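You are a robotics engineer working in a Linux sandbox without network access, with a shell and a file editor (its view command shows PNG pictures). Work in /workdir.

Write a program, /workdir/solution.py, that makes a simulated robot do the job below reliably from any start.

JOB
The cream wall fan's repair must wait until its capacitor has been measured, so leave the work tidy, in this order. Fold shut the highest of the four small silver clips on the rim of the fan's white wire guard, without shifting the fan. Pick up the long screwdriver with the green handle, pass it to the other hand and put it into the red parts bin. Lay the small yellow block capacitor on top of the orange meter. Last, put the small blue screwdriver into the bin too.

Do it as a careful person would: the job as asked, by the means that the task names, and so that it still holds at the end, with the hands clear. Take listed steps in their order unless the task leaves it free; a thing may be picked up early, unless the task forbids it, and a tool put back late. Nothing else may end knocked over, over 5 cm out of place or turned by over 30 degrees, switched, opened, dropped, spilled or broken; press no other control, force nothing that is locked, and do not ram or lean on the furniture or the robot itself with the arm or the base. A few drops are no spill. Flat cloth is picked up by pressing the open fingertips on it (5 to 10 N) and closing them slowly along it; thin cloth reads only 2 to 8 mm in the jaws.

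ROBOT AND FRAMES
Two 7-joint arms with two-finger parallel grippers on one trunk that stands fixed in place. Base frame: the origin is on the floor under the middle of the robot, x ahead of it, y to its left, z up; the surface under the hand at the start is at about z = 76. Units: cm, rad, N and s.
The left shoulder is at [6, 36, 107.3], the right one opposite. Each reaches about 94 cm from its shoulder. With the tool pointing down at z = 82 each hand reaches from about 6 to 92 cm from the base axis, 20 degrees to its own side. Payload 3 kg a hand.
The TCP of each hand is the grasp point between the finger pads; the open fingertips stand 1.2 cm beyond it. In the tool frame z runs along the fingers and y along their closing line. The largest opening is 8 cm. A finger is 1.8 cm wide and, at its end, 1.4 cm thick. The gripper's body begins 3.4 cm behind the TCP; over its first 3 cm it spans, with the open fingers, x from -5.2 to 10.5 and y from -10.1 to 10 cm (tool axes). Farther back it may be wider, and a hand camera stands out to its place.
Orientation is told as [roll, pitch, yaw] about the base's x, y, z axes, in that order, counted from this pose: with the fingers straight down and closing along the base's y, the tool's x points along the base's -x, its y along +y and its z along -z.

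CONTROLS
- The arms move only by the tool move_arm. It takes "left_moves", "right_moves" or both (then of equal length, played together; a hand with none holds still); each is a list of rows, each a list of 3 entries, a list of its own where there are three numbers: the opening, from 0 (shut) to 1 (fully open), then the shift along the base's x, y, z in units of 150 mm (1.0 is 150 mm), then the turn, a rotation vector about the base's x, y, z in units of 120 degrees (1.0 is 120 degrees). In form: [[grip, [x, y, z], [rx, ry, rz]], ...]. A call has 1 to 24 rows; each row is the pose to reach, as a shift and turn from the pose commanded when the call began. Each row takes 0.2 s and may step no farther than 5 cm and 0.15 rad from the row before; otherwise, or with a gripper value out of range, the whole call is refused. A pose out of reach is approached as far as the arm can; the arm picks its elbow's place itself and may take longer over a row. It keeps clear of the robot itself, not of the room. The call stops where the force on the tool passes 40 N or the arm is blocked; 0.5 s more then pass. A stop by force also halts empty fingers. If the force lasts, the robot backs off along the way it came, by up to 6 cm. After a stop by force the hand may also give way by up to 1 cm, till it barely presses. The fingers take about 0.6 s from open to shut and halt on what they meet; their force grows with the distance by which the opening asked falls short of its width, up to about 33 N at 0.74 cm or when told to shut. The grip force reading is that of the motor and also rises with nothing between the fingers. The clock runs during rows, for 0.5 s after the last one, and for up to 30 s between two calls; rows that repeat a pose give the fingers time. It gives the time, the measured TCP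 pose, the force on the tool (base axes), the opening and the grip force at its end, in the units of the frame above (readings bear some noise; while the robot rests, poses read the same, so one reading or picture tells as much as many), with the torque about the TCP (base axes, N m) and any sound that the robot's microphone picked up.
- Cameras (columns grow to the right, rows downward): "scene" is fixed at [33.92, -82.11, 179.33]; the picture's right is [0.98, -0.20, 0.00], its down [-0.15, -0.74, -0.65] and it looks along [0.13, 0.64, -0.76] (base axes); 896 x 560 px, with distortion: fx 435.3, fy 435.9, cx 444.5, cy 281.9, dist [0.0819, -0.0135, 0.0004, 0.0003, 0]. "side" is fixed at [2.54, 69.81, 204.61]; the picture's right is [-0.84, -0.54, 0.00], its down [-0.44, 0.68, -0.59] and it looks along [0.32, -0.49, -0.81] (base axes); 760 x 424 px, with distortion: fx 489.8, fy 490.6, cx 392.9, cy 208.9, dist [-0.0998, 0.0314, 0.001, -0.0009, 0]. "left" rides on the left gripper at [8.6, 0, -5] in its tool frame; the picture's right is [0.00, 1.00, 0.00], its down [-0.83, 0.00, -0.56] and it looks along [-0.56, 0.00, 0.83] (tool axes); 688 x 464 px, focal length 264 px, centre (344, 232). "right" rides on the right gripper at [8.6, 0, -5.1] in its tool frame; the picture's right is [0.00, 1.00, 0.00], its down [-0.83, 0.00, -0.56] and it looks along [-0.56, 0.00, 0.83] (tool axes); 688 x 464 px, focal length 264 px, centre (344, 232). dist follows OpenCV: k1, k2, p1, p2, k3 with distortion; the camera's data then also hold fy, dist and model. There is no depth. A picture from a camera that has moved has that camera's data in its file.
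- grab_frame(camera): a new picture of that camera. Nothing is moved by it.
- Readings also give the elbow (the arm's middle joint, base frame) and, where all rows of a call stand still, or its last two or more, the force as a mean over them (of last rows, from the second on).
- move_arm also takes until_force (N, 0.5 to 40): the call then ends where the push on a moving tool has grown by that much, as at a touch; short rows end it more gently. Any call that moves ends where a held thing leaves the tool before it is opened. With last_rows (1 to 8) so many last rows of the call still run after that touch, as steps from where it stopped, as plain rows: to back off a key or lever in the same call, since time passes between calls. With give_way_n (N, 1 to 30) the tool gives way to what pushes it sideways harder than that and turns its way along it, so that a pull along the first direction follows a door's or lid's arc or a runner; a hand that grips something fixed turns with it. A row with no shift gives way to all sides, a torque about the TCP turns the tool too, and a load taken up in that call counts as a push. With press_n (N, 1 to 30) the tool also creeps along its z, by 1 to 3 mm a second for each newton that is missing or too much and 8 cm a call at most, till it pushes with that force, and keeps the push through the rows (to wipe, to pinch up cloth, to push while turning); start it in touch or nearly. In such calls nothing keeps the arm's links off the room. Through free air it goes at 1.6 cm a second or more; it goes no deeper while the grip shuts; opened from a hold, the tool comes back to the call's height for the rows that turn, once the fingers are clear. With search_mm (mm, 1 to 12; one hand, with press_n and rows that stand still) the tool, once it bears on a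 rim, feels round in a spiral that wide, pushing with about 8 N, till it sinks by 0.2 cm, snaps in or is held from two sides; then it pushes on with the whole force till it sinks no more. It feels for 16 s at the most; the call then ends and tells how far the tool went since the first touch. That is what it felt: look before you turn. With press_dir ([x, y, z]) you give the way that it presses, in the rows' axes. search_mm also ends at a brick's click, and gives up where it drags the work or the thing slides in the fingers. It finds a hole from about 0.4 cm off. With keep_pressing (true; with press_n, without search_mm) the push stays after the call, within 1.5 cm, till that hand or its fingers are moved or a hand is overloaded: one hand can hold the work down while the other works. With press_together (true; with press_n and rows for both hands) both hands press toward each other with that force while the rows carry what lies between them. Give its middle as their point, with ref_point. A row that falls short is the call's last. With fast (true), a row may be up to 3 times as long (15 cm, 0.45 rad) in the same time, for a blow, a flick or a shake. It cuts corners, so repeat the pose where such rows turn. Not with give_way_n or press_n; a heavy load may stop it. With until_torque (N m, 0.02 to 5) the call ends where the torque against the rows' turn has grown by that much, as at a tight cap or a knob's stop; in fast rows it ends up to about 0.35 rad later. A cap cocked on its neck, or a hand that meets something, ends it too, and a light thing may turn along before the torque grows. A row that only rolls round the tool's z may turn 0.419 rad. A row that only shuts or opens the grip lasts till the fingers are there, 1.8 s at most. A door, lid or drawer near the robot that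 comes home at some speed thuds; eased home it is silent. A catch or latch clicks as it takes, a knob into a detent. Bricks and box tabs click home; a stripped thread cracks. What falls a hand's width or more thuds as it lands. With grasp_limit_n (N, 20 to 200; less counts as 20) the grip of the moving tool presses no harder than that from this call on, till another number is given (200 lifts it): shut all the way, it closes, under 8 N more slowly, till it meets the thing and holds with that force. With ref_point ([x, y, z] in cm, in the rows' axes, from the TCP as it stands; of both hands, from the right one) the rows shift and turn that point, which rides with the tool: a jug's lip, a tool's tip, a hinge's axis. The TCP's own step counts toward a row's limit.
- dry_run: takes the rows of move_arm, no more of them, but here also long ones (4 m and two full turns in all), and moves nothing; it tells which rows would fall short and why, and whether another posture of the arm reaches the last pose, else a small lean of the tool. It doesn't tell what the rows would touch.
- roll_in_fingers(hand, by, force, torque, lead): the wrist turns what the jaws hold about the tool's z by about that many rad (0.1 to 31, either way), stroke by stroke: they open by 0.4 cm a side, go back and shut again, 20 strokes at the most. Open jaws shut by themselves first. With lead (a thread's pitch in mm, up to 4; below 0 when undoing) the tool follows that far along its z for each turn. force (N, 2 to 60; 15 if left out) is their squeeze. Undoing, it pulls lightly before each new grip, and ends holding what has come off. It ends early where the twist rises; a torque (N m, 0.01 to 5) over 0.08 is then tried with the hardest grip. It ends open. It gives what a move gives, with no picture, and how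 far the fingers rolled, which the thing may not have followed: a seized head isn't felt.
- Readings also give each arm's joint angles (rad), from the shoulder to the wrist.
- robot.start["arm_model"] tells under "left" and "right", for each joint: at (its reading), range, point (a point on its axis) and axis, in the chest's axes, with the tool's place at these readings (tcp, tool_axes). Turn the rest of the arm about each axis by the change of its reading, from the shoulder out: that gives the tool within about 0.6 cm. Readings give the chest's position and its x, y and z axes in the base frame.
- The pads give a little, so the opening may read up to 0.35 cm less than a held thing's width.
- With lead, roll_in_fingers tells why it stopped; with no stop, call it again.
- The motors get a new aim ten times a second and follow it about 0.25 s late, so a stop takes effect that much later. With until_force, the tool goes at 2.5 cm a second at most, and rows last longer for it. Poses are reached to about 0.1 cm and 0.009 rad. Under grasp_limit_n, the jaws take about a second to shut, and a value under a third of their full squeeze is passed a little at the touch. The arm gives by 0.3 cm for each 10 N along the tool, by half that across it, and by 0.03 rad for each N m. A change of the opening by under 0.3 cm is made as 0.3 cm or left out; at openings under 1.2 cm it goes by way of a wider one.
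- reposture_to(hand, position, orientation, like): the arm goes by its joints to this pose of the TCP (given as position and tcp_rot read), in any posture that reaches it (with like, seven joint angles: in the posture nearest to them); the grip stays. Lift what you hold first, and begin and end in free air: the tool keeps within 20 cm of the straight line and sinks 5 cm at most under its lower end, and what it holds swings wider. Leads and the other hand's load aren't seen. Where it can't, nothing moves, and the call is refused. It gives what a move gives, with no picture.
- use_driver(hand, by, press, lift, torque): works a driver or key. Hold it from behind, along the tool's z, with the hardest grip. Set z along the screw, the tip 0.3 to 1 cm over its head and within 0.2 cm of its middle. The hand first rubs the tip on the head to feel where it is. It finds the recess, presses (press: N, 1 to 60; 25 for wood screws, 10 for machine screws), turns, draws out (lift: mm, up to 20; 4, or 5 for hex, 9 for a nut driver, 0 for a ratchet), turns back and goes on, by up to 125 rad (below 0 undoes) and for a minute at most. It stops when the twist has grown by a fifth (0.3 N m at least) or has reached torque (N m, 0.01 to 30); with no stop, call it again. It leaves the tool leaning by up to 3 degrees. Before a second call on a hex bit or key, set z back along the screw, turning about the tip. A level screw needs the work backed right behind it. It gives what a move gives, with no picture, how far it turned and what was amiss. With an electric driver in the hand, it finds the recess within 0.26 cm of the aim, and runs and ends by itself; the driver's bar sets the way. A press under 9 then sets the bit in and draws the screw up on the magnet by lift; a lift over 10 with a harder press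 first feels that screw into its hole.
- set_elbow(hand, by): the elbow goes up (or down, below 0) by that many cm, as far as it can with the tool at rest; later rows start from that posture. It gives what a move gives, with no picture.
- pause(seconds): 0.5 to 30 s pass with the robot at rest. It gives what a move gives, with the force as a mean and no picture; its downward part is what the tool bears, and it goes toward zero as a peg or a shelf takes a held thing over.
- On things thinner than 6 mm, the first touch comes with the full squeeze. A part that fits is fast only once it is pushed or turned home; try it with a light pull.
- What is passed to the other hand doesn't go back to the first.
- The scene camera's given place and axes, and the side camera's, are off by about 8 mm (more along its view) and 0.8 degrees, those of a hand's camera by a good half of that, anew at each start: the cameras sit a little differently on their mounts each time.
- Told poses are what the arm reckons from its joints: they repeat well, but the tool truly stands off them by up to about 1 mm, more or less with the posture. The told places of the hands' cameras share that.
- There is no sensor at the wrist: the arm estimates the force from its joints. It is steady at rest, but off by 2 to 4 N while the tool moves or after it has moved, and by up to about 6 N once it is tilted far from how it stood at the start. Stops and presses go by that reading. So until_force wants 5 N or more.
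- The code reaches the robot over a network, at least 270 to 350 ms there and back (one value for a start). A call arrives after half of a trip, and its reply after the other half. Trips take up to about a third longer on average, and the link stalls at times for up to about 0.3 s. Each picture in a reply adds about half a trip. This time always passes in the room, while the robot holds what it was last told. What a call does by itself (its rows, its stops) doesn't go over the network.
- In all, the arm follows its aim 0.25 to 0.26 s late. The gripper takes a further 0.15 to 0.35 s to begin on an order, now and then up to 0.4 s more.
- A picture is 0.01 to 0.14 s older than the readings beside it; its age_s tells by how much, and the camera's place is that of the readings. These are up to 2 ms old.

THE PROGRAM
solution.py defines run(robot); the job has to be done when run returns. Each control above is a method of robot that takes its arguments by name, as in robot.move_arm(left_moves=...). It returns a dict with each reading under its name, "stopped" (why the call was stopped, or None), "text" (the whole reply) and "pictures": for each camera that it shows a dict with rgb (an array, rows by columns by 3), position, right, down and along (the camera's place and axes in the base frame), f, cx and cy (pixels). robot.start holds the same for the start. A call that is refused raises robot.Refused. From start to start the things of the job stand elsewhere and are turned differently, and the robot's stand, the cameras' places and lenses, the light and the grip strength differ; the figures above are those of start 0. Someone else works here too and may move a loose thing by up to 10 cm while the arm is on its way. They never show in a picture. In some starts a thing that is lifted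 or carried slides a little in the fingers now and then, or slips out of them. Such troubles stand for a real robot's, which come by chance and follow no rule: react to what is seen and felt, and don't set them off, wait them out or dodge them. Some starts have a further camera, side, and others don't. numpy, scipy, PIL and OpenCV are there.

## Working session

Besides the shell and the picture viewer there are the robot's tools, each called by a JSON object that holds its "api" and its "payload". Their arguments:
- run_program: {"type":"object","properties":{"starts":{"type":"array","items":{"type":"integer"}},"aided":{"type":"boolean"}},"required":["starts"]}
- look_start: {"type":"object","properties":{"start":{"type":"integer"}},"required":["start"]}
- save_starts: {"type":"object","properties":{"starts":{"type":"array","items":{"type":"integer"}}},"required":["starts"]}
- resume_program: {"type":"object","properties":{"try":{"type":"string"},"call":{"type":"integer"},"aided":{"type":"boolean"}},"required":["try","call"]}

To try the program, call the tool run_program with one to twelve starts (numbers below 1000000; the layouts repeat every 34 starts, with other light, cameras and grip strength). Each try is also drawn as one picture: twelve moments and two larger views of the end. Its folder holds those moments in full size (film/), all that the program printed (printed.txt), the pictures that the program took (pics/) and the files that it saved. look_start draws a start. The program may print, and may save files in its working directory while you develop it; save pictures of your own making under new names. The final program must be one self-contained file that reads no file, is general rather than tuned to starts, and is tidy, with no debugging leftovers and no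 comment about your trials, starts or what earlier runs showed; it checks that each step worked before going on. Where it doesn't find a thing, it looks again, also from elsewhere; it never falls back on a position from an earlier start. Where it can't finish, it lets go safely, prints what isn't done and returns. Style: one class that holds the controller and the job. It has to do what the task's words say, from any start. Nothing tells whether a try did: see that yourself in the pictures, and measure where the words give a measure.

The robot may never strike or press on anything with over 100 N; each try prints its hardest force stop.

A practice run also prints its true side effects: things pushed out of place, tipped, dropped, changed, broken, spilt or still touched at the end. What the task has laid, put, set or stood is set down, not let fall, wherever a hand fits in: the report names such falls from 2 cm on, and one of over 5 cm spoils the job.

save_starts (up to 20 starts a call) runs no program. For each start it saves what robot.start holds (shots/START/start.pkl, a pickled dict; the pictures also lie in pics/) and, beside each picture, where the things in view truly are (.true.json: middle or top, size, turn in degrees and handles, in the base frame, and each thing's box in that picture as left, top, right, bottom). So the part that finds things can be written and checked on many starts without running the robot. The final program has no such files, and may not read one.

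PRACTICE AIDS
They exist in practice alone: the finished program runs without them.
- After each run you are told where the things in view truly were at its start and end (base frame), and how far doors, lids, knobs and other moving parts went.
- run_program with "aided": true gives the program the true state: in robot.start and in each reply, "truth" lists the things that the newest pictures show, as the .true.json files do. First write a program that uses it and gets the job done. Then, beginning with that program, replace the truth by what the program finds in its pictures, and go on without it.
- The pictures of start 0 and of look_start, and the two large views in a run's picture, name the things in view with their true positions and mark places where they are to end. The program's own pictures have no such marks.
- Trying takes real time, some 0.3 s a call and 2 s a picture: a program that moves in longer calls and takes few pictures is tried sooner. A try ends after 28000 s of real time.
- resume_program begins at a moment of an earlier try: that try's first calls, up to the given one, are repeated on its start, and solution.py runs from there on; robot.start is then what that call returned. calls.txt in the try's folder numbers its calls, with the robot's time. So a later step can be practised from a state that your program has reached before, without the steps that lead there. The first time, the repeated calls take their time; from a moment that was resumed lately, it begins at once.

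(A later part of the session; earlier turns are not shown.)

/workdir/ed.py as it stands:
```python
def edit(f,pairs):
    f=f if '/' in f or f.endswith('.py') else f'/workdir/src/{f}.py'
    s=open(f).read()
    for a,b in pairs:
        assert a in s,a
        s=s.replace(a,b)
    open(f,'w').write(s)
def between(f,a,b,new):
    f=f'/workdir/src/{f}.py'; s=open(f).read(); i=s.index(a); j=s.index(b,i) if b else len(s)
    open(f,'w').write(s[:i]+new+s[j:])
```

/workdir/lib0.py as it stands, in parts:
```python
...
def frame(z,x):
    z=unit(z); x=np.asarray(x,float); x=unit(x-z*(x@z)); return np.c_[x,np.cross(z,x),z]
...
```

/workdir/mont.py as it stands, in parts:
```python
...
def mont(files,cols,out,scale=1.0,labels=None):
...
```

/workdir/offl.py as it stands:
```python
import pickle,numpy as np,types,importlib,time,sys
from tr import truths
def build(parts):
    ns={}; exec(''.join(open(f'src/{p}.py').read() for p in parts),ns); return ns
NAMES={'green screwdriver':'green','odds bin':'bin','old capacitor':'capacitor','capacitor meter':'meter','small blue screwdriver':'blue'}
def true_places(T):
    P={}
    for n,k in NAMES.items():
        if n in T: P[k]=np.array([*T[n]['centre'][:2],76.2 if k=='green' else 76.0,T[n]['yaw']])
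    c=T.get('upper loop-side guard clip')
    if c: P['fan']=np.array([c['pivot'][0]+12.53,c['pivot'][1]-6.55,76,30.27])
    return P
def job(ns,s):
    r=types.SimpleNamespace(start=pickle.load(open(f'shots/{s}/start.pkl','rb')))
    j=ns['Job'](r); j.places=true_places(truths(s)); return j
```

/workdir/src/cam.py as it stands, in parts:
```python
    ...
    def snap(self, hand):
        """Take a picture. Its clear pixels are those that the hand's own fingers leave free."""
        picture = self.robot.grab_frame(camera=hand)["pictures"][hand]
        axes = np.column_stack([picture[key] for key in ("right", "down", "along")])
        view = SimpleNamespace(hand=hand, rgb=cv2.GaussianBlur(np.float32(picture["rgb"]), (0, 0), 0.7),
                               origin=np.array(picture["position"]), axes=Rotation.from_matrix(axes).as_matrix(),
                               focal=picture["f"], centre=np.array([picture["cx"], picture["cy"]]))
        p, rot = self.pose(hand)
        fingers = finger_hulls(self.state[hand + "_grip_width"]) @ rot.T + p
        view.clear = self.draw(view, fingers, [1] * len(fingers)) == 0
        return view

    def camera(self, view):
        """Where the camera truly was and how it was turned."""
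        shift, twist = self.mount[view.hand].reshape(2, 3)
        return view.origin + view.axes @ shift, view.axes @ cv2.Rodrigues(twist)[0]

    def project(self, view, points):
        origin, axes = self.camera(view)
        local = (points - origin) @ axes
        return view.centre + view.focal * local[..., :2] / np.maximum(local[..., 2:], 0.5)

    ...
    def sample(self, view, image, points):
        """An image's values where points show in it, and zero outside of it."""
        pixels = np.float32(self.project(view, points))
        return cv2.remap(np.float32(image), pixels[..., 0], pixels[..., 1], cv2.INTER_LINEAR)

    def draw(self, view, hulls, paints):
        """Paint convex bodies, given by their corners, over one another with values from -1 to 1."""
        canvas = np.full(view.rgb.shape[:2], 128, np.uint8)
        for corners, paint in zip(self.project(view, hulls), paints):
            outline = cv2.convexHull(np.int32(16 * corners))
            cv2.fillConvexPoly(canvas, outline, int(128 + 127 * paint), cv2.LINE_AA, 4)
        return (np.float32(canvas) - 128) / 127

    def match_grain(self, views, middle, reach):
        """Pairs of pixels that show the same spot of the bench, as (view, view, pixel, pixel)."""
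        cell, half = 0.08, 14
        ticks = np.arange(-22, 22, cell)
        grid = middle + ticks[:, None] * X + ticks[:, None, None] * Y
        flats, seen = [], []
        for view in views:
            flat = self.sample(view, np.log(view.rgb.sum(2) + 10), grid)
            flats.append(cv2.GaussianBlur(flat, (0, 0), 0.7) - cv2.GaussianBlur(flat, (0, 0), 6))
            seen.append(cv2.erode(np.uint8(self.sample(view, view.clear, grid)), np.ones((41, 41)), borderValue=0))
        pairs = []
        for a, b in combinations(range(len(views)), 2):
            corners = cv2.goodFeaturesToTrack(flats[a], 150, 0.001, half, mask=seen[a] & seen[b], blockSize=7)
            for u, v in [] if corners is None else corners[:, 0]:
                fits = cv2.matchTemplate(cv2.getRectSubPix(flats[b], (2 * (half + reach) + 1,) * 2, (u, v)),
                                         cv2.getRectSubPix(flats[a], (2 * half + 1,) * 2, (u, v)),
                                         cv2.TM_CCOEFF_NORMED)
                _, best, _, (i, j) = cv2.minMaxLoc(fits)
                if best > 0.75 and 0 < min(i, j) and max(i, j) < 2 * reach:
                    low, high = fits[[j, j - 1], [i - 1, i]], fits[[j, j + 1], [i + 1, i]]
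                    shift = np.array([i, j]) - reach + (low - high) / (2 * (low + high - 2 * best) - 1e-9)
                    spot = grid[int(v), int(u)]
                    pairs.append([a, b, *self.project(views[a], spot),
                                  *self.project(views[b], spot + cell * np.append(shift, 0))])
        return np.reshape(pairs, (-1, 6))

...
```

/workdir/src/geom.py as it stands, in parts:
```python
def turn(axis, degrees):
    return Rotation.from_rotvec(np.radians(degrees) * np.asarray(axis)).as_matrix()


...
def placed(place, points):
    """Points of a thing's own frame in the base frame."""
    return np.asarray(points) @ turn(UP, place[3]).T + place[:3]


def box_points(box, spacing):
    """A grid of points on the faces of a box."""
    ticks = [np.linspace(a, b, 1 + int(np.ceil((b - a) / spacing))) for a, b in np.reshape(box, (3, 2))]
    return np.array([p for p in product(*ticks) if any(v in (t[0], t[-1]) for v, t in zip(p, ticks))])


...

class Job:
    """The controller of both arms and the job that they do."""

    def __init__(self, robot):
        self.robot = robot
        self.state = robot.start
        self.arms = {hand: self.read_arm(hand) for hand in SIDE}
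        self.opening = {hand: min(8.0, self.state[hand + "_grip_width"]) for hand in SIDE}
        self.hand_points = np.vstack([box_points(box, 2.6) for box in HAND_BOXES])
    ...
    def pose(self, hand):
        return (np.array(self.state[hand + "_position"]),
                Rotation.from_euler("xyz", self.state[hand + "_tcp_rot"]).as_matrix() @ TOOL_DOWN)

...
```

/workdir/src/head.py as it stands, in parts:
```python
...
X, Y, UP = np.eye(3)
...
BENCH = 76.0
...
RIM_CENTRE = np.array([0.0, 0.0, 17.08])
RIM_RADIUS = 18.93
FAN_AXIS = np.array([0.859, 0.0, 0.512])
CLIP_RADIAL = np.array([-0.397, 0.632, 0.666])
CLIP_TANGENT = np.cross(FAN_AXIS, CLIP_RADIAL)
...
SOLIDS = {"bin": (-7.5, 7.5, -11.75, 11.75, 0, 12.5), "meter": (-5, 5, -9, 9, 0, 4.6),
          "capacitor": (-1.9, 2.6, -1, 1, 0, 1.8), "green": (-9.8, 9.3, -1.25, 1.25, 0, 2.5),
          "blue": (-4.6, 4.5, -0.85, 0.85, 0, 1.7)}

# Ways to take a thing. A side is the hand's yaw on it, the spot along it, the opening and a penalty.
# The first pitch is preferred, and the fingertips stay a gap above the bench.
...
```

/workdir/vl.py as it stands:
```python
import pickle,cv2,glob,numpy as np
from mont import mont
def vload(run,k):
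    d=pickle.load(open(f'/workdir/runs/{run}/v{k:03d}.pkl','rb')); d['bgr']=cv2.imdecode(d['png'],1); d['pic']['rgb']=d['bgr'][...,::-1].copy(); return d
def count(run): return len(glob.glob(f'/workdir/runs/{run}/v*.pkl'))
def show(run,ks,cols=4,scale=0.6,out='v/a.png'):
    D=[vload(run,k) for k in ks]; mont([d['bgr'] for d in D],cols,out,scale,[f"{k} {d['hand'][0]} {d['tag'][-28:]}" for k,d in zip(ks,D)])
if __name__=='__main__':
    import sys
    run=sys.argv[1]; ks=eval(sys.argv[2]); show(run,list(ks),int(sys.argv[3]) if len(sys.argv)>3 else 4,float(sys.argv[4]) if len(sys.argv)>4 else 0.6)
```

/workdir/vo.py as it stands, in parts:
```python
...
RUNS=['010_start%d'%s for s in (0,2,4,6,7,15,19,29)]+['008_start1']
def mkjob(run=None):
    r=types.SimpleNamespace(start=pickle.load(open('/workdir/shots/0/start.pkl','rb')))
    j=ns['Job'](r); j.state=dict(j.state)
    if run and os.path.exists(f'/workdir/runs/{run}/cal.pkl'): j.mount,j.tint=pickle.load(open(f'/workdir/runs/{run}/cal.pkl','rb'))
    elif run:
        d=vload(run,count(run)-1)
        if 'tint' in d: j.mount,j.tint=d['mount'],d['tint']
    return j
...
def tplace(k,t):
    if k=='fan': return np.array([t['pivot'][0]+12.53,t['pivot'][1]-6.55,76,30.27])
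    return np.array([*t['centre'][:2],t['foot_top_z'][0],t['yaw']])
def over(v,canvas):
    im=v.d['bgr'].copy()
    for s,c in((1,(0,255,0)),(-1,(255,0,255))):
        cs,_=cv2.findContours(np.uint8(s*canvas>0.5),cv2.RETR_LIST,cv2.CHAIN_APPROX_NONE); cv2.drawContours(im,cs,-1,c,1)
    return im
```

View /workdir/v/a.png

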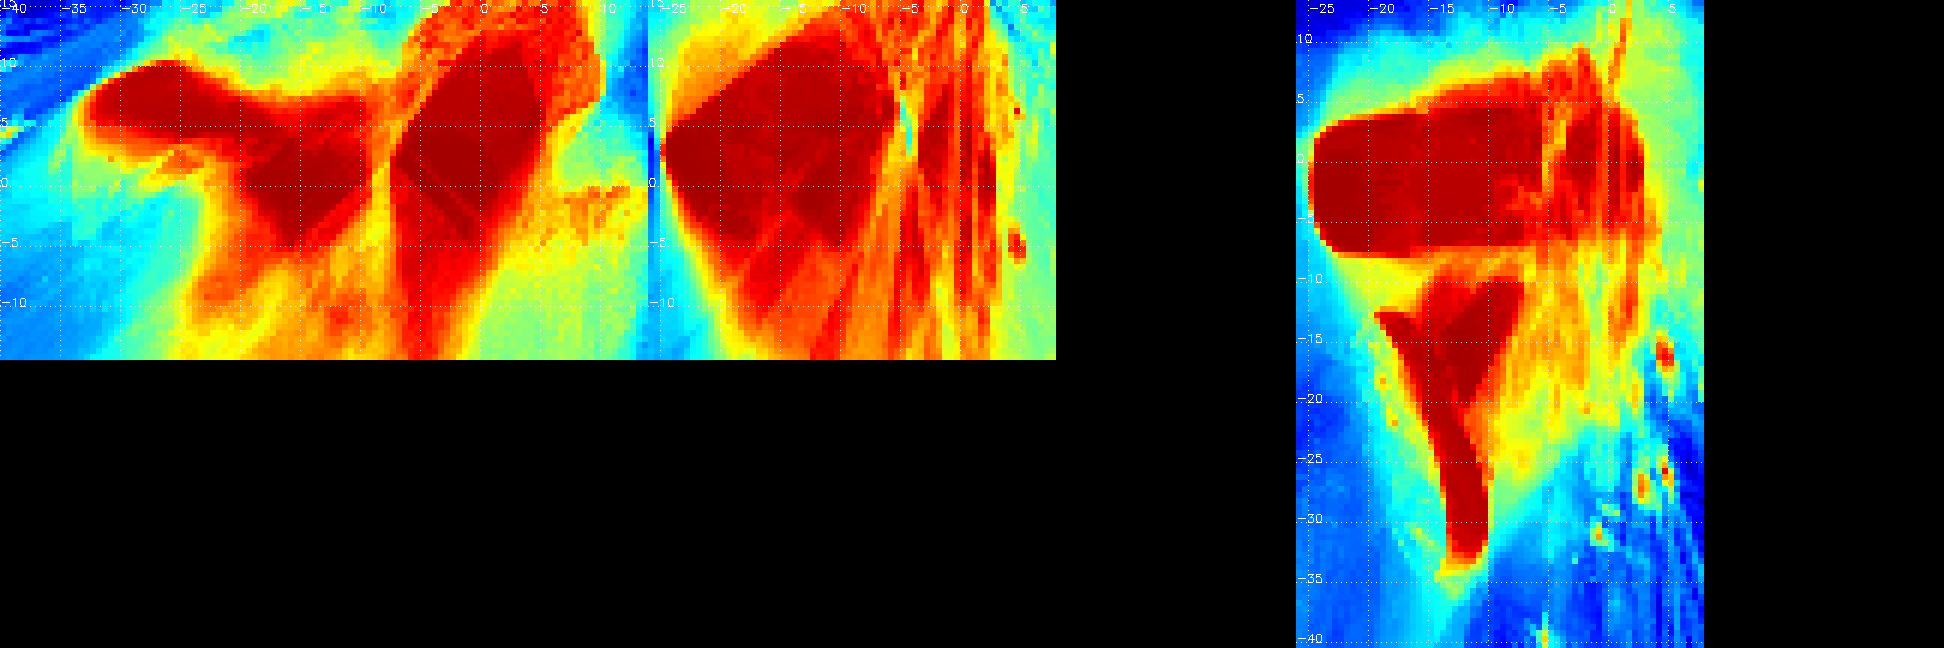

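```bash
cd /workdir && python3 - <<'EOF'
from ed import *
edit('head',[('''# Ways to take a thing.''','''# The screwdrivers' handles as (x, radius), and the fan's cream parts as pairs of balls (x, y, z, radius).
HANDLES = {"green": [(-9.55, 0.45), (-9.25, 0.9), (-8.5, 1.25), (-4.1, 1.25), (-3.1, 0.9), (-2.3, 0.88),
                     (-1.5, 1.1), (-0.55, 1.05), (-0.35, 0.7)],
           "blue": [(-4.45, 0.4), (-4.2, 0.68), (-3.6, 0.85), (-1.6, 0.87), (-0.8, 0.62), (-0.3, 0.78),
                    (0.35, 0.75), (0.5, 0.5)]}
FAN_SHELL = [[(-8.5, 0, 12, 6.5), (-17.5, -1, 7, 5.5)], [(-11, -13, 10, 3), (-13, -20, 10, 3)],
             [(-17, -15, 6, 2.5), (-13, -30, 16, 3)]]
# The bin's walls and floor, and the grey and white fields on the meter, as boxes.
BIN_WALLS = [(-7.5, -7.15, -11.75, 11.75, 0, 12.5), (7.15, 7.5, -11.75, 11.75, 0, 12.5),
             (-7.5, 7.5, 10.45, 11.75, 0, 12.5), (-7.5, 7.5, -11.75, 11.75, 0, 6.5)]
METER_FIELDS = [(-4.6, 4.6, 1.65, 8.65, 3.6, 3.9), (-3.5, 3.5, -0.4, 0.9, 3.6, 3.6), (-3.2, 2.2, -5.4, -0.9, 3.6, 4)]

# A pixel has a thing's colour if all tests are positive. r, g and b are shares of the brightest channel.
COLOURS = {
    "bin": lambda r, g, b, top: [20 * (r - g - 0.15), 25 * (0.26 * (r - b) - (g - b))],
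    "meter": lambda r, g, b, top: [12 * (channel - 0.66) for channel in (r, g, b)],
    "capacitor": lambda r, g, b, top: [16 * (g - b - 0.6 * (r - b)), 10 * (g - b - 0.28), 10 * (r - g + 0.08)],
    "green": lambda r, g, b, top: [7 * (g - r - 0.17), 12 * (g - b - 0.06)],
    "blue": lambda r, g, b, top: [9 * (b - r - 0.06), 12 * (b - g + 0.04), 12 * (g - r + 0.01)],
    "fan": lambda r, g, b, top: [(top - 125) / 25, 25 * (g - b - 0.05), 12 * (b - 0.5), 25 * (0.07 - r + g)]}

# Ways to take a thing.'''),
('''"capacitor": (-1.9, 2.6, -1, 1, 0, 1.8)''','''"capacitor": (-2.3, 2.3, -1, 1, 0, 1.8)''')])
edit('geom',[('''class Job:''','''def coloured_hulls(name):
    """The parts of a thing that have its colour: convex bodies, given by their corners in its own frame."""
    if name in HANDLES:
        spokes = np.array([turn(X, angle) @ Y for angle in range(0, 360, 30)])
        rings = [radius * spokes + (x, 0, SOLIDS[name][5] / 2) for x, radius in HANDLES[name]]
        return np.concatenate([rings[:-1], rings[1:]], axis=1)
    ball = box_points((-1, 1) * 3, 1)
    ball /= np.linalg.norm(ball, axis=1, keepdims=True)
    if name == "fan":
        return np.array([np.vstack([radius * ball + centre for *centre, radius in pair]) for pair in FAN_SHELL])
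    if name == "capacitor":
        return np.array([np.vstack([0.4 * ball + p for p in product((-1.5, 1.5), (-0.6, 0.6), (0.4, 1.4))])])
    boxes = BIN_WALLS if name == "bin" else METER_FIELDS
    return np.array([list(product(*np.reshape(box, (3, 2)))) for box in boxes])


def draw(shape, hulls):
    """A picture of convex bodies, given by their corners in pixels: 255 on them and 0 beside them."""
    canvas = np.zeros(shape, np.uint8)
    for corners in hulls:
        cv2.fillConvexPoly(canvas, cv2.convexHull(np.int32(16 * corners)), 255, cv2.LINE_AA, 4)
    return canvas


def halo(canvas, width):
    """The band round what is drawn."""
    distance = cv2.distanceTransform(np.uint8(canvas < 128), cv2.DIST_L2, 3)
    return (distance > 1) & (distance < 1 + max(width, 1.5))


def descend(cost, start, steps):
    """The nearest minimum of a function, searched with first steps of the given sizes."""
    steps = np.array(steps, float)
    simplex = np.vstack([np.zeros(len(steps)), np.eye(len(steps))])
    found = minimize(lambda change: cost(start + change * steps), simplex[0], method="Nelder-Mead",
                     options=dict(initial_simplex=simplex, xatol=0.03, fatol=np.inf))
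    return start + found.x * steps


class Job:''')])
between('cam','    def draw(self','    def match_grain','')
edit('cam',[('''view.clear = self.draw(view, fingers, [1] * len(fingers)) == 0''','''view.clear = draw(view.rgb.shape[:2], self.project(view, fingers)) == 0''')])
EOF
cat > src/vis.py <<'EOF'

    # ---- finding things in pictures

    def tinge(self, name, views):
        """Give each view weights from -1 to 1: how surely each pixel has a thing's colour."""
        for view in views:
            rgb = np.float32(view.rgb / self.tint[view.hand]) + 6
            top = rgb.max(2)
            weights = np.clip(np.min(COLOURS[name](*(rgb / top[..., None]).transpose(2, 0, 1), top), 0), -1, 1)
            glare = view.rgb.min(2) > 225
            view.weights = np.where(glare, np.maximum(weights, 0), weights) * view.clear

    def cover(self, views, hulls):
        """The sum of the weights that some bodies would cover."""
        total = 0.0
        for view in views:
            canvas = draw(view.clear.shape, self.project(view, hulls))
            u, v, width, height = cv2.boundingRect(canvas)
            total += np.sum(canvas[v:v + height, u:u + width] * view.weights[v:v + height, u:u + width]) / 255
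        return total

    def likeness(self, view, hulls):
        """From 0 to 1: how well a view shows the colour on some bodies and not round them, if it shows them."""
        pixels = self.project(view, hulls)
        canvas = draw(view.clear.shape, pixels)
        whole = cv2.contourArea(cv2.convexHull(np.float32(pixels.reshape(-1, 2))))
        inside = (canvas > 127) & view.clear
        around = halo(canvas, 0.12 * np.sqrt(inside.sum())) & view.clear
        if inside.sum() < 30 or around.sum() < 30:
            return 0.0
        contrast = (view.weights[inside] > 0).mean() - (view.weights[around] > 0).mean()
        return max(0.0, contrast) * min(1.0, inside.sum() / min(0.5 * whole, 6000))

    def shaft_shows(self, name, view, place):
        """From 0 to 1: how clearly a thin line runs where a screwdriver's shaft would be."""
        along = np.linspace(HANDLES[name][-1][0] + 0.8, SOLIDS[name][1] - 0.5, 12)
        lines = along[:, None] * X + np.arange(-0.9, 1, 0.15)[:, None, None] * Y + SOLIDS[name][5] / 2 * UP
        shades = self.sample(view, np.log(view.rgb[..., 2] + 15), placed(place, lines))
        left, right = shades[5:8] - shades[1:4], shades[5:8] - shades[9:12]
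        ridge = np.minimum(np.abs(left), np.abs(right)) * (left * right > 0) * shades.all(0)
        return np.tanh(5 * ridge).mean(1).max()

    def guesses(self, name, views, height):
        """The places where a thing's outline, as seen from above, best fits its colour in the views."""
        hulls = coloured_hulls(name)
        size = np.abs(hulls[..., :2]).max()
        cell = np.clip(size / 25, 0.2, 0.8)
        grid = np.arange(10, 130, cell)[:, None] * X + np.arange(-90, 110, cell)[:, None, None] * Y
        level = (height + np.median(hulls[..., 2])) * UP
        evidence = sum(self.sample(view, np.maximum(view.weights, 0), grid + level) for view in views)
        half, yaws, fits = int(1.5 * size / cell) + 2, range(0, 360, 12), []
        for yaw in yaws:
            stamp = draw((2 * half + 1,) * 2, (hulls @ turn(UP, yaw).T)[..., :2] / cell + half)
            band = halo(stamp, 0.2 * np.sqrt(np.count_nonzero(stamp)))
            fits.append(cv2.filter2D(evidence, -1, stamp / stamp.sum() - band / band.sum()))
        best, turns, found = np.max(fits, 0), np.argmax(fits, 0), []
        least = max(0.15, 0.3 * best.max())
        while len(found) < 4 and best.max() > least:
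            row, column = np.unravel_index(best.argmax(), best.shape)
            found.append(np.array([*grid[row, column, :2], height, yaws[turns[row, column]]]))
            cv2.circle(best, (int(column), int(row)), int(size / cell), 0, -1)
        return found

    def fit(self, name, views, guess):
        """The place near a guess where a thing best covers its colour, and how well it shows there."""
        hulls = coloured_hulls(name)
        size = np.abs(hulls[..., :2]).max()

        def place_of(values):
            return np.insert(values, 2, guess[2])

        shows = np.array([self.likeness(view, placed(guess, hulls)) for view in views])
        best = [views[k] for k in np.argsort(-shows)[:5] if shows[k] >= 0.6 * shows.max()]
        values = guess[[0, 1, 3]]
        for step in (0.3 + 0.08 * size, 0.4):
            values = descend(lambda v: -self.cover(best, placed(place_of(v), hulls)), values,
                             (step, step, np.degrees(step / size)))
        place = place_of(values)
        shows = [self.likeness(view, placed(place, hulls))
                 + (0.15 * self.shaft_shows(name, view, place) - 0.08 if name in HANDLES else 0) for view in best]
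        return place, np.mean(shows) + 0.02 * (len(best) - 1)

    def locate(self, name, views, near=None):
        """Where some views show a thing, or None. Of places that fit alike, the one by the last is taken."""
        self.tinge(name, views)
        middle = coloured_hulls(name).mean((0, 1)) * (name in HANDLES) * X
        fits = [] if near is None else [self.fit(name, views, near)]
        if not fits or fits[0][1] < 0.8:
            for guess in self.guesses(name, views, BENCH if near is None else near[2]):
                for spin in range(0, 360, {"bin": 90, "capacitor": 360, "fan": 360}.get(name, 180)):
                    start = guess + [0, 0, 0, spin]
                    start[:3] += placed(guess, middle) - placed(start, middle)
                    fits.append(self.fit(name, views, start))
        self.fits = fits
        place, score = max(fits, default=(None, 0), key=lambda fit: fit[1] - (
            0 if near is None else 0.004 * np.linalg.norm(fit[0][:2] - near[:2])))
        return place if score > 0.4 else None
EOF
cat > t11.py <<'EOF'
from vo import *
def truth_place(name,d,key='alltruth'):
    p=tplace(name,d[key][name])
    if name=='capacitor': p[:3]=placed(p,[-0.33,0,0])
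    return p
def err(name,p,t):
    per=180 if name=='capacitor' else 360
    return np.array([*(p-t)[:2],(p[3]-t[3]+per/2)%per-per/2])
if __name__=='__main__':
  for R in RUNS:
    j=mkjob(R); V=[view(j,R,k) for k in range(12)]
    for name in sys.argv[1:]:
        t=time.time(); p=j.locate(name,V); T=truth_place(name,V[-1].d)
        print(R[9:],name,None if p is None else err(name,p,T).round(2),[(round(float(s),2),int(np.linalg.norm((q-T)[:2])),int(abs(err(name,q,T)[2]))) for q,s in sorted(j.fits,key=lambda f:-f[1])[:4]],round(time.time()-t,1))
EOF
python3 t11.py bin meter capacitor > o1.txt & python3 t11.py green blue fan > o2.txt; wait; sort -k2,2 -s o1.txt o2.txt
```

```text
0 bin [ 0.1  -0.67 -0.01] [(1.03, 0, 0), (1.01, 0, 0), (1.0, 0, 0), (0.99, 0, 0)] 8.3
2 bin [-0.14  0.03 -0.46] [(1.04, 0, 0), (1.02, 0, 0), (1.01, 0, 0), (0.99, 0, 1)] 7.6
4 bin [-0.23 -0.21 -0.33] [(1.02, 0, 0), (1.0, 0, 0), (1.0, 0, 0), (1.0, 0, 0)] 7.3
6 bin [0.1 0.2 0.3] [(1.0, 0, 0), (0.96, 0, 0), (0.94, 0, 0), (0.93, 0, 179)] 7.5
7 bin [-0.05 -0.74  1.92] [(1.0, 0, 1), (0.99, 0, 1), (0.98, 0, 179), (0.98, 0, 178)] 5.7
15 bin [-0.24 -1.1   0.08] [(1.0, 1, 0), (1.0, 0, 1), (1.0, 0, 1), (1.0, 0, 0)] 7.5
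19 bin [ 0.13 -0.24 -0.34] [(1.01, 0, 0), (0.99, 0, 0), (0.98, 0, 0), (0.98, 0, 0)] 8.2
29 bin [-0.04 -0.2  -0.34] [(1.02, 0, 0), (0.99, 0, 0), (0.97, 0, 179), (0.93, 0, 0)] 10.9
1 bin [-0.11 -0.21  0.64] [(1.0, 0, 0), (0.99, 0, 1), (0.99, 0, 0), (0.98, 0, 0)] 8.4
0 blue [-0.32  0.09  2.74] [(0.95, 0, 2), (0.95, 0, 3), (0.8, 4, 176), (0.8, 3, 177)] 9.7
2 blue [-0.13 -0.13  0.11] [(0.99, 0, 0), (0.99, 0, 0), (0.83, 4, 179), (0.83, 4, 179)] 9.1
4 blue [-0.04 -0.04 -0.27] [(0.95, 0, 0), (0.95, 0, 2), (0.8, 3, 179), (0.76, 4, 178)] 8.2
6 blue [-0.13 -0.16 -0.92] [(0.99, 0, 0), (0.99, 0, 0), (0.82, 4, 179), (0.81, 4, 179)] 8.9
7 blue [-0.05  0.03 -1.65] [(0.99, 0, 1), (0.99, 0, 1), (0.82, 3, 178), (0.82, 3, 179)] 8.7
15 blue [-0.03  0.13 -0.67] [(0.91, 0, 0), (0.85, 0, 1), (0.78, 4, 179), (0.73, 3, 175)] 7.8
19 blue [-0.03  0.16  0.55] [(0.95, 0, 0), (0.92, 0, 2), (0.8, 3, 179), (0.78, 4, 178)] 9.3
29 blue [-0.1  -0.26  0.68] [(0.98, 0, 0), (0.97, 0, 0), (0.82, 4, 179), (0.82, 4, 179)] 9.1
1 blue [0.05 0.3  0.91] [(0.91, 0, 0), (0.91, 0, 0), (0.78, 4, 178), (0.77, 4, 179)] 9.9
0 capacitor [0.08 0.11 0.38] [(1.01, 0, 0), (1.0, 0, 0), (0.96, 0, 0)] 11.0
2 capacitor [ 0.06 -0.03  0.37] [(0.97, 0, 0), (0.97, 0, 0), (0.96, 0, 0)] 8.2
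4 capacitor [ 0.14  0.13 -0.4 ] [(1.02, 0, 0), (0.99, 0, 0), (0.92, 0, 0)] 8.9
6 capacitor [-0.11  0.07  0.4 ] [(0.98, 0, 0), (0.97, 0, 0), (0.88, 0, 0), (0.81, 45, 56)] 9.1
7 capacitor [ 0.24  0.07 -0.31] [(0.89, 0, 0), (0.8, 71, 71), (0.8, 71, 71), (0.76, 0, 0)] 9.0
15 capacitor [0.08 0.11 0.6 ] [(0.97, 0, 0), (0.96, 0, 1), (0.93, 0, 0), (0.7, 74, 30)] 9.7
19 capacitor [-0.03  0.02  1.48] [(0.94, 0, 1), (0.91, 0, 0), (0.85, 0, 1), (0.8, 48, 73)] 9.4
29 capacitor [-0.11  0.19  0.24] [(0.96, 0, 0), (0.94, 0, 0), (0.92, 0, 0)] 10.6
1 capacitor [0.04 0.03 1.25] [(0.98, 0, 1), (0.97, 0, 1), (0.77, 63, 37), (0.77, 63, 38)] 8.7
0 fan [-0.94  1.33 13.05] [(0.65, 1, 13), (0.33, 24, 118), (0.04, 48, 146)] 2.5
2 fan [-19.11  -3.94  96.75] [(0.5, 19, 96), (0.45, 27, 129), (0.24, 29, 16), (0.2, 82, 131)] 2.7
4 fan [-1.52  0.72 14.9 ] [(0.82, 1, 14), (0.6, 30, 139), (0.46, 28, 134)] 2.6
6 fan [-0.49  2.36 12.22] [(0.44, 2, 12), (0.35, 19, 82), (0.29, 30, 129), (0.24, 25, 95)] 2.7
7 fan [-0.06  0.36  9.67] [(0.62, 0, 9), (0.35, 30, 141), (0.26, 35, 84)] 2.5
15 fan [-1.38  1.33 13.63] [(0.61, 1, 13), (0.33, 31, 139), (0.28, 24, 77), (0.25, 17, 103)] 2.6
19 fan [-1.22  1.13 14.81] [(0.7, 1, 14), (0.39, 30, 139), (0.32, 35, 83)] 2.5
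29 fan [ 4.44 -1.03  2.41] [(0.57, 4, 2), (0.46, 24, 115), (0.44, 18, 94)] 2.3
1 fan [ 0.26  2.45 15.08] [(0.71, 2, 15), (0.57, 22, 108), (0.46, 26, 126), (0.24, 16, 52)] 2.5
0 green [-0.11  0.03  0.27] [(1.05, 0, 0), (1.05, 0, 0), (0.87, 9, 179), (0.87, 9, 179)] 4.5
2 green [-0.   -0.1   0.24] [(1.11, 0, 0), (1.11, 0, 0), (0.91, 9, 179), (0.91, 9, 179)] 4.1
4 green [-0.06 -0.15  0.06] [(1.09, 0, 0), (1.09, 0, 0), (0.9, 9, 179), (0.86, 9, 179)] 3.7
6 green [0.01 0.16 0.48] [(1.09, 0, 0), (1.09, 0, 0), (0.92, 9, 179), (0.92, 9, 179)] 3.8
7 green [ 0.04 -0.44 -0.53] [(1.06, 0, 0), (1.05, 0, 0), (0.88, 9, 179), (0.86, 9, 179)] 3.8
15 green [ 0.04 -0.03  0.53] [(1.0, 0, 0), (1.0, 0, 0), (0.87, 9, 179), (0.86, 9, 178)] 3.7
19 green [-0.17  0.04  0.11] [(1.08, 0, 0), (1.02, 0, 0), (0.87, 9, 179), (0.86, 9, 179)] 3.9
29 green [ 0.34 -0.03  0.05] [(1.09, 0, 0), (1.04, 0, 0), (0.91, 9, 179), (0.91, 9, 179)] 4.2
1 green [-0.27 -0.01  0.27] [(1.07, 0, 0), (1.07, 0, 0), (0.9, 9, 179), (0.87, 9, 179)] 3.8
0 meter [-0.09 -0.03  1.2 ] [(0.98, 0, 1), (0.56, 8, 166), (0.47, 4, 152), (0.43, 0, 1)] 5.6
2 meter [-0.04  0.01  0.12] [(0.8, 0, 0), (0.5, 26, 0), (0.36, 47, 176), (0.29, 15, 149)] 5.0
4 meter [ 0.04 -0.    0.16] [(0.9, 0, 0), (0.3, 47, 10), (0.29, 34, 163), (0.28, 3, 152)] 5.3
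6 meter [ 0.03 -0.03 -0.21] [(0.98, 0, 0), (0.8, 0, 0), (0.56, 4, 157), (0.55, 3, 158)] 4.8
7 meter [-0.06 -0.11 -0.72] [(0.96, 0, 0), (0.54, 6, 133), (0.35, 6, 150), (0.33, 25, 125)] 5.7
15 meter [ 0.06  0.09 -0.76] [(0.84, 0, 0), (0.27, 46, 53), (0.26, 42, 149), (0.23, 46, 148)] 5.6
19 meter [-0.08 -0.01  0.21] [(0.96, 0, 0), (0.58, 0, 0), (0.58, 3, 157), (0.51, 6, 143)] 5.6
29 meter [-0.11 -0.06  0.14] [(0.98, 0, 0), (0.75, 1, 0), (0.57, 8, 178), (0.52, 3, 161)] 6.1
1 meter [-0.08 -0.08 -0.07] [(1.0, 0, 0), (0.77, 0, 0), (0.59, 58, 121), (0.57, 3, 158)] 3.9
```

```bash
cd /workdir && cat > t12.py <<'EOF'
from t11 import *
S=[]
for R in RUNS:
    j=mkjob(R); V=[view(j,R,k) for k in list(range(16))]; j.tinge('fan',V); T=truth_place('fan',V[-1].d)
    for v in V:
        u=j.project(v,placed(T,[-12,-8,10]))
        if -30<u[0]<720 and -30<u[1]<440:
            v.rgb=None; v.d=dict(bgr=v.d['bgr']); S.append((j,v,T))
print(len(S))
ball=box_points((-1,1)*3,1); ball/=np.linalg.norm(ball,axis=1,keepdims=True)
def hulls(x): return np.array([np.vstack([abs(r)*ball+c for *c,r in pair]) for pair in x.reshape(-1,2,4)])
def sc(x):
    H=hulls(x); return sum(j.cover([v],placed(T,H))*(np.linalg.norm(v.origin-T[:3]-[-8,-10,10])/50)**2 for j,v,T in S)/len(S)
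x=np.array([[(-8.5,0,12,6.0),(-17.5,-1,7,5.0)],[(-11,-13,10,3),(-13,-20,10,3)],[(-17,-15,6,2.5),(-13,-30,16,3)],[(-8.5,0,14,4),(-18,-2,7,4)]],float).ravel()
b=sc(x); print(b)
for step in(1.5,1.5,1,1,0.5,0.5,0.25):
    for i in range(len(x)):
        for s in(1,-1):
            ok=False
            while True:
                y=x.copy(); y[i]+=s*step*(0.5 if i%4==3 else 1); c=sc(y)
                if c<=b: break
                x,b,ok=y,c,True
            if ok: break
    print(step,b)
print(x.reshape(-1,2,4).round(1).tolist())
mont([over(v,draw(v.clear.shape,j.project(v,placed(T,hulls(x))))/255) for j,v,T in S[:12]],4,'v/a.png',0.6)
EOF
time python3 t12.py
```

```text
88
3748.446972826961
1.5 6456.083571384321
1.5 7403.719588979991
1 7745.539108805559
1 7787.350063403113
0.5 7961.422777284358
0.5 8016.676728498086
0.25 8070.338864705694
[[[-11.2, 1.2, 18.5, 4.4], [-18.0, -1.8, 9.2, 5.5]], [[-7.8, -11.5, 13.0, 1.9], [-13.8, -15.2, 12.0, 3.4]], [[-16.5, -11.8, 10.5, 0.9], [-13.5, -28.0, 17.8, 1.9]], [[-11.8, -1.5, 16.8, 5.1], [-15.0, -3.0, 6.8, 4.4]]]
real	0m50.998s
user	0m48.244s
sys	0m2.956s
```

View /workdir/v/a.png

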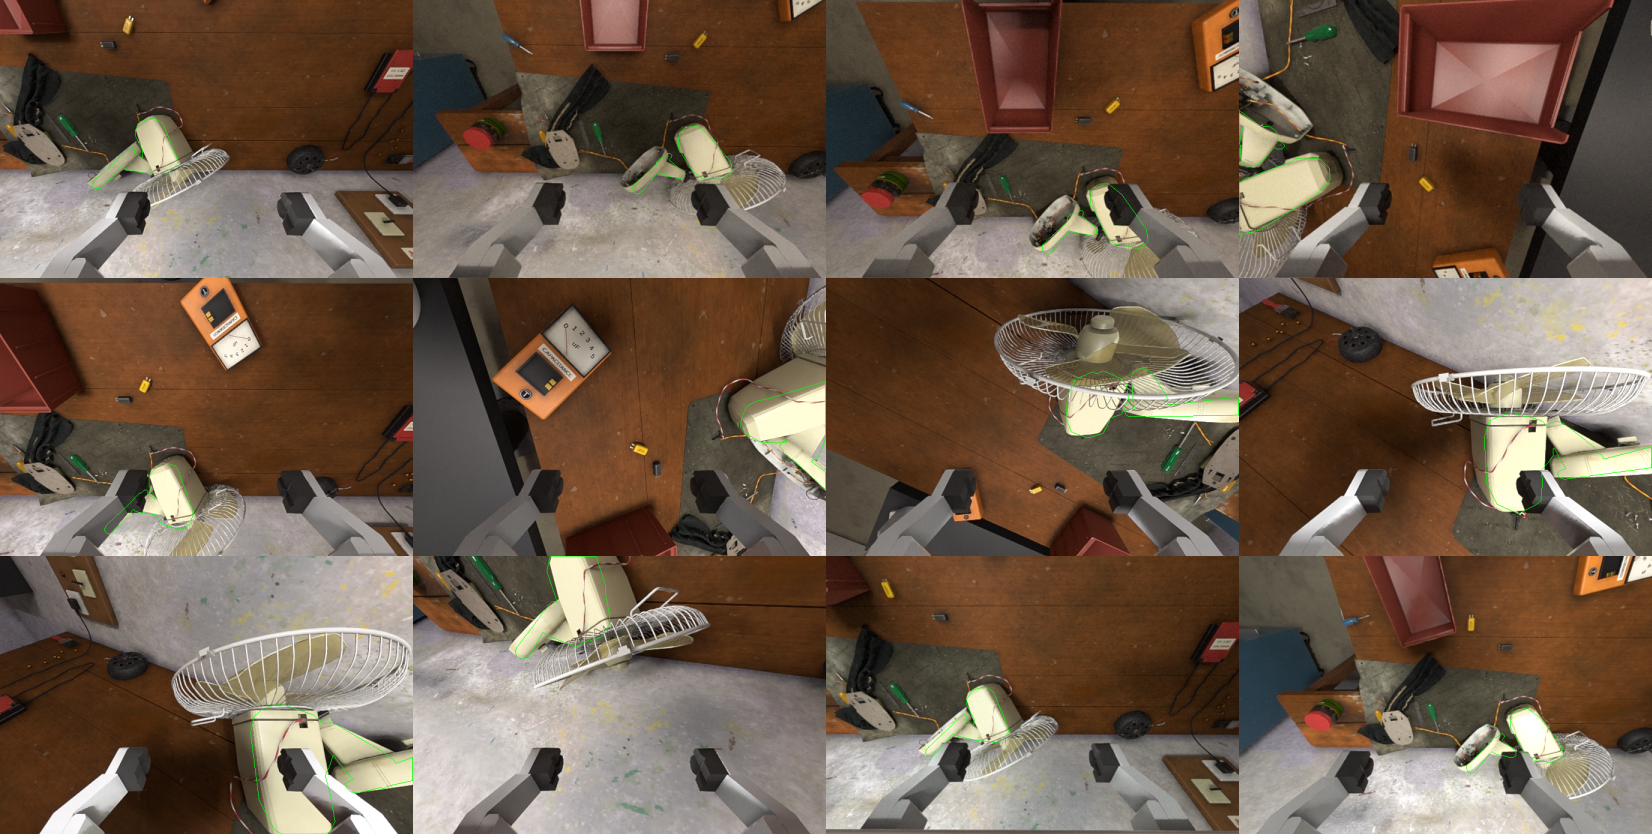

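```bash
cd /workdir && python3 - <<'EOF'
from ed import *
between('head','FAN_SHELL =','# The bin','''FAN_SHELL = [[(-11.2, 1.2, 18.5, 4.4), (-18, -1.8, 9.2, 5.5)], [(-11.8, -1.5, 16.8, 5.1), (-15, -3, 6.8, 4.4)],
             [(-7.8, -11.5, 13, 1.9), (-13.8, -15.2, 12, 3.4)], [(-16.5, -11.8, 10.5, 0.9), (-13.5, -28, 17.8, 1.9)]]
''')
between('head','FAN_BODY =','\n# The other things','''FAN_BODY = [(-6.4, 0, 13.2, 7.5), (-10.3, 0, 10.9, 7.5), (-14.6, 0, 8.4, 7), (-18.5, -1, 7, 6.5),
            (-11, 0, 17, 6), (-15, -1, 13, 6), (-11, -12, 11, 5), (-15.6, -19.8, 5.5, 6), (-12.8, -24.9, 9, 6),
            (-10, -30, 13, 6), (-15.1, -18.9, 12, 6), (-12, -26, 16, 6)]
''')
EOF
python3 t11.py fan
```

```text
0 fan [ 0.24  0.07 -1.12] [(0.83, 0, 1), (0.66, 23, 87), (0.42, 31, 157)] 2.6
2 fan [ 0.07 -0.31  0.26] [(0.79, 0, 0), (0.47, 16, 67), (0.46, 27, 128), (0.44, 32, 13)] 2.4
4 fan [-0.09 -0.39  0.69] [(0.87, 0, 0), (0.53, 15, 63), (0.43, 29, 138)] 2.4
6 fan [-0.08  1.49  2.85] [(0.73, 1, 2), (0.68, 25, 115), (0.39, 1, 4), (0.33, 21, 103)] 2.1
7 fan [-0.11 -0.1   0.01] [(0.83, 0, 0), (0.81, 0, 0), (0.32, 28, 138)] 2.2
15 fan [-0.36  0.02  1.4 ] [(0.77, 0, 1), (0.35, 28, 119), (0.31, 22, 116), (0.24, 23, 76)] 2.9
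19 fan [-0.22 -0.4  -1.41] [(0.85, 0, 1), (0.36, 31, 148), (0.33, 28, 138)] 2.3
29 fan [ 3.12  1.68 -3.04] [(0.76, 3, 3), (0.65, 27, 158), (0.52, 19, 71), (0.44, 24, 116)] 2.5
1 fan [-0.36  0.32  0.32] [(0.79, 0, 0), (0.52, 23, 94), (0.45, 24, 116), (0.29, 24, 46)] 3.0
```

```bash
cd /workdir && cat >> src/vis.py <<'EOF'

    def fit_rim(self, views, place):
        """The fan's exact place, from both edges of its guard's rim, and how clearly these show."""
        hinge = RIM_CENTRE + RIM_RADIUS * CLIP_RADIAL
        spokes = np.array([turn(FAN_AXIS, angle) @ CLIP_RADIAL for angle in range(-110, 111, 2)])
        rim = RIM_CENTRE + RIM_RADIUS * spokes
        probes = []
        for view in views:
            eye = (self.camera(view)[0] - place[:3]) @ turn(UP, place[3])
            across = np.cross(rim - eye, np.cross(FAN_AXIS, spokes))
            across /= np.linalg.norm(across, axis=1, keepdims=True)
            probes.append((view, np.log(view.rgb.mean(2) + 15) * view.clear,
                           np.vstack([rim + offset * across - hinge for offset in (-0.34, -0.1, 0.1, 0.34)])))

        def clarity(poses):
            total = np.zeros(len(poses))
            turns = Rotation.from_rotvec(np.outer(poses[:, 3], UP), degrees=True).as_matrix()
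            for view, shade, points in probes:
                shades = self.sample(view, shade, points @ turns.transpose(0, 2, 1) + poses[:, None, :3])
                shades = shades.reshape(len(poses), 2, 2, -1)
                steps = np.abs(shades[:, :, 0] - shades[:, :, 1]) * (shades > 3).all(2)
                total += np.sqrt(np.tanh(4 * steps).prod(1)).mean(1) / len(views)
            return total

        shifts = [(x, y, 0, 0) for x, y in product(np.arange(-4.5, 4.6, 0.25), repeat=2)]
        grids = [np.append(placed(place, hinge), place[3] + spin) + shifts for spin in np.arange(-7.5, 8, 1.5)]
        starts = [grid[clarity(grid).argmax()] for grid in grids]
        ends = np.array([descend(lambda pose: -clarity(pose[None])[0], start, (0.2, 0.2, 0.1, 1)) for start in starts])
        best = ends[clarity(ends).argmax()]
        self.fits = ends, clarity(ends)
        return np.append(placed(best, -hinge), best[3]), clarity(best[None])[0]
EOF
cat > t13.py <<'EOF'
from t11 import *
H=RIM_CENTRE+RIM_RADIUS*CLIP_RADIAL
np.random.seed(0)
for R in RUNS:
    j=mkjob(R); V=[view(j,R,k) for k in range(12,18)]; T=truth_place('fan',V[-1].d); F=turn(UP,T[3])@np.c_[FAN_AXIS,CLIP_RADIAL,CLIP_TANGENT]
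    for VV in(V[:4],V[:5],V[4:5]):
        t=time.time(); p,c=j.fit_rim(VV,T+np.random.uniform(-1,1,4)*[2.5,2.5,0,4]); e,cs=j.fits
        far=np.linalg.norm(e[:,:3]-placed(p,H),axis=1)>0.5
        print(R[9:],len(VV),'art',((placed(p,H)-placed(T,H))@F).round(2),'dz %.2f yaw %.1f'%(p[2]-76,p[3]-T[3]),'c %.2f'%c,'next %.2f'%(cs[far].max() if far.any() else 0),round(time.time()-t,1))
EOF
python3 t13.py
```

```text
0 4 art [-0.08  0.12  0.08] dz 0.08 yaw 0.7 c 0.61 next 0.56 5.6
0 5 art [-0.04  0.1   0.05] dz 0.07 yaw 0.4 c 0.59 next 0.44 7.0
0 1 art [ 0.42 -0.5   0.34] dz 0.07 yaw -0.3 c 0.63 next 0.62 1.6
2 4 art [0.04 0.2  0.08] dz 0.20 yaw 0.0 c 0.56 next 0.51 4.6
2 5 art [0.03 0.17 0.15] dz 0.21 yaw 0.0 c 0.57 next 0.49 6.1
2 1 art [ 1.21 -1.27  0.51] dz 0.05 yaw -1.8 c 0.62 next 0.59 1.2
4 4 art [ 0.08  0.12 -0.03] dz 0.11 yaw -0.3 c 0.64 next 0.47 4.5
4 5 art [0.07 0.06 0.01] dz 0.08 yaw -0.3 c 0.61 next 0.56 5.9
4 1 art [ 0.47 -0.86  0.52] dz -0.05 yaw -0.7 c 0.66 next 0.66 1.2
6 4 art [-0.07  0.2   0.02] dz 0.10 yaw 0.3 c 0.51 next 0.49 4.8
6 5 art [ 0.2  -0.32  0.39] dz 0.10 yaw -0.7 c 0.48 next 0.42 5.9
6 1 art [ 1.25 -1.62  0.66] dz -0.07 yaw -1.3 c 0.55 next 0.49 1.2
7 4 art [0.05 0.15 0.16] dz 0.21 yaw 0.6 c 0.52 next 0.45 5.0
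7 5 art [0.06 0.11 0.14] dz 0.18 yaw 0.4 c 0.53 next 0.47 5.6
7 1 art [ 0.97 -1.13  0.7 ] dz 0.12 yaw -0.8 c 0.61 next 0.57 1.2
15 4 art [0.08 0.15 0.05] dz 0.17 yaw -0.4 c 0.61 next 0.45 4.5
15 5 art [0.09 0.2  0.05] dz 0.20 yaw -0.4 c 0.61 next 0.54 5.6
15 1 art [ 0.63 -0.76  0.49] dz 0.08 yaw 0.2 c 0.62 next 0.62 1.2
19 4 art [-0.1   0.13  0.1 ] dz 0.09 yaw 0.4 c 0.53 next 0.42 4.9
19 5 art [-0.08  0.06  0.09] dz 0.05 yaw 0.3 c 0.52 next 0.48 6.7
19 1 art [ 0.62 -1.05  0.68] dz -0.02 yaw -0.2 c 0.61 next 0.61 1.1
29 4 art [-0.03  0.35 -0.38] dz 0.01 yaw -0.3 c 0.52 next 0.52 4.6
29 5 art [ 0.33 -0.49  0.09] dz -0.11 yaw -1.2 c 0.53 next 0.50 6.2
29 1 art [ 1.   -1.47  0.76] dz -0.05 yaw -1.1 c 0.64 next 0.64 1.2
1 4 art [-0.    0.08  0.15] dz 0.13 yaw 0.8 c 0.56 next 0.55 5.6
1 5 art [-0.    0.04  0.14] dz 0.10 yaw 0.8 c 0.56 next 0.51 5.8
1 1 art [ 1.08 -1.29  0.64] dz 0.04 yaw -0.9 c 0.66 next 0.59 1.2
```

```bash
cd /workdir && cat > t14.py <<'EOF'
from t11 import *
ims=[]
for R in sys.argv[1:]:
    j=mkjob(R); V=[view(j,R,k) for k in range(12,17)]; T=truth_place('fan',V[-1].d); T[2]+=0.12
    spokes=np.array([turn(FAN_AXIS,a)@CLIP_RADIAL for a in np.arange(-110,110,0.27)]); rim=RIM_CENTRE+RIM_RADIUS*spokes; col=[]
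    for v in V:
        eye=(j.camera(v)[0]-T[:3])@turn(UP,T[3]); n=np.cross(rim-eye,np.cross(FAN_AXIS,spokes)); n/=np.linalg.norm(n,axis=1)[:,None]
        I=np.uint8(j.sample(v,v.d['bgr'],placed(T,rim+np.arange(-1.8,1.8,0.03)[:,None,None]*n))); I[53,::12]=(0,0,255); I[67,::12]=(0,0,255); I[-2:]=0; col.append(I)
    ims.append(np.vstack(col))
mont(ims,2,'v/a.png',1,sys.argv[1:])
EOF
python3 t14.py 010_start0 010_start29 010_start6 010_start7
```

```text
(no output)
```

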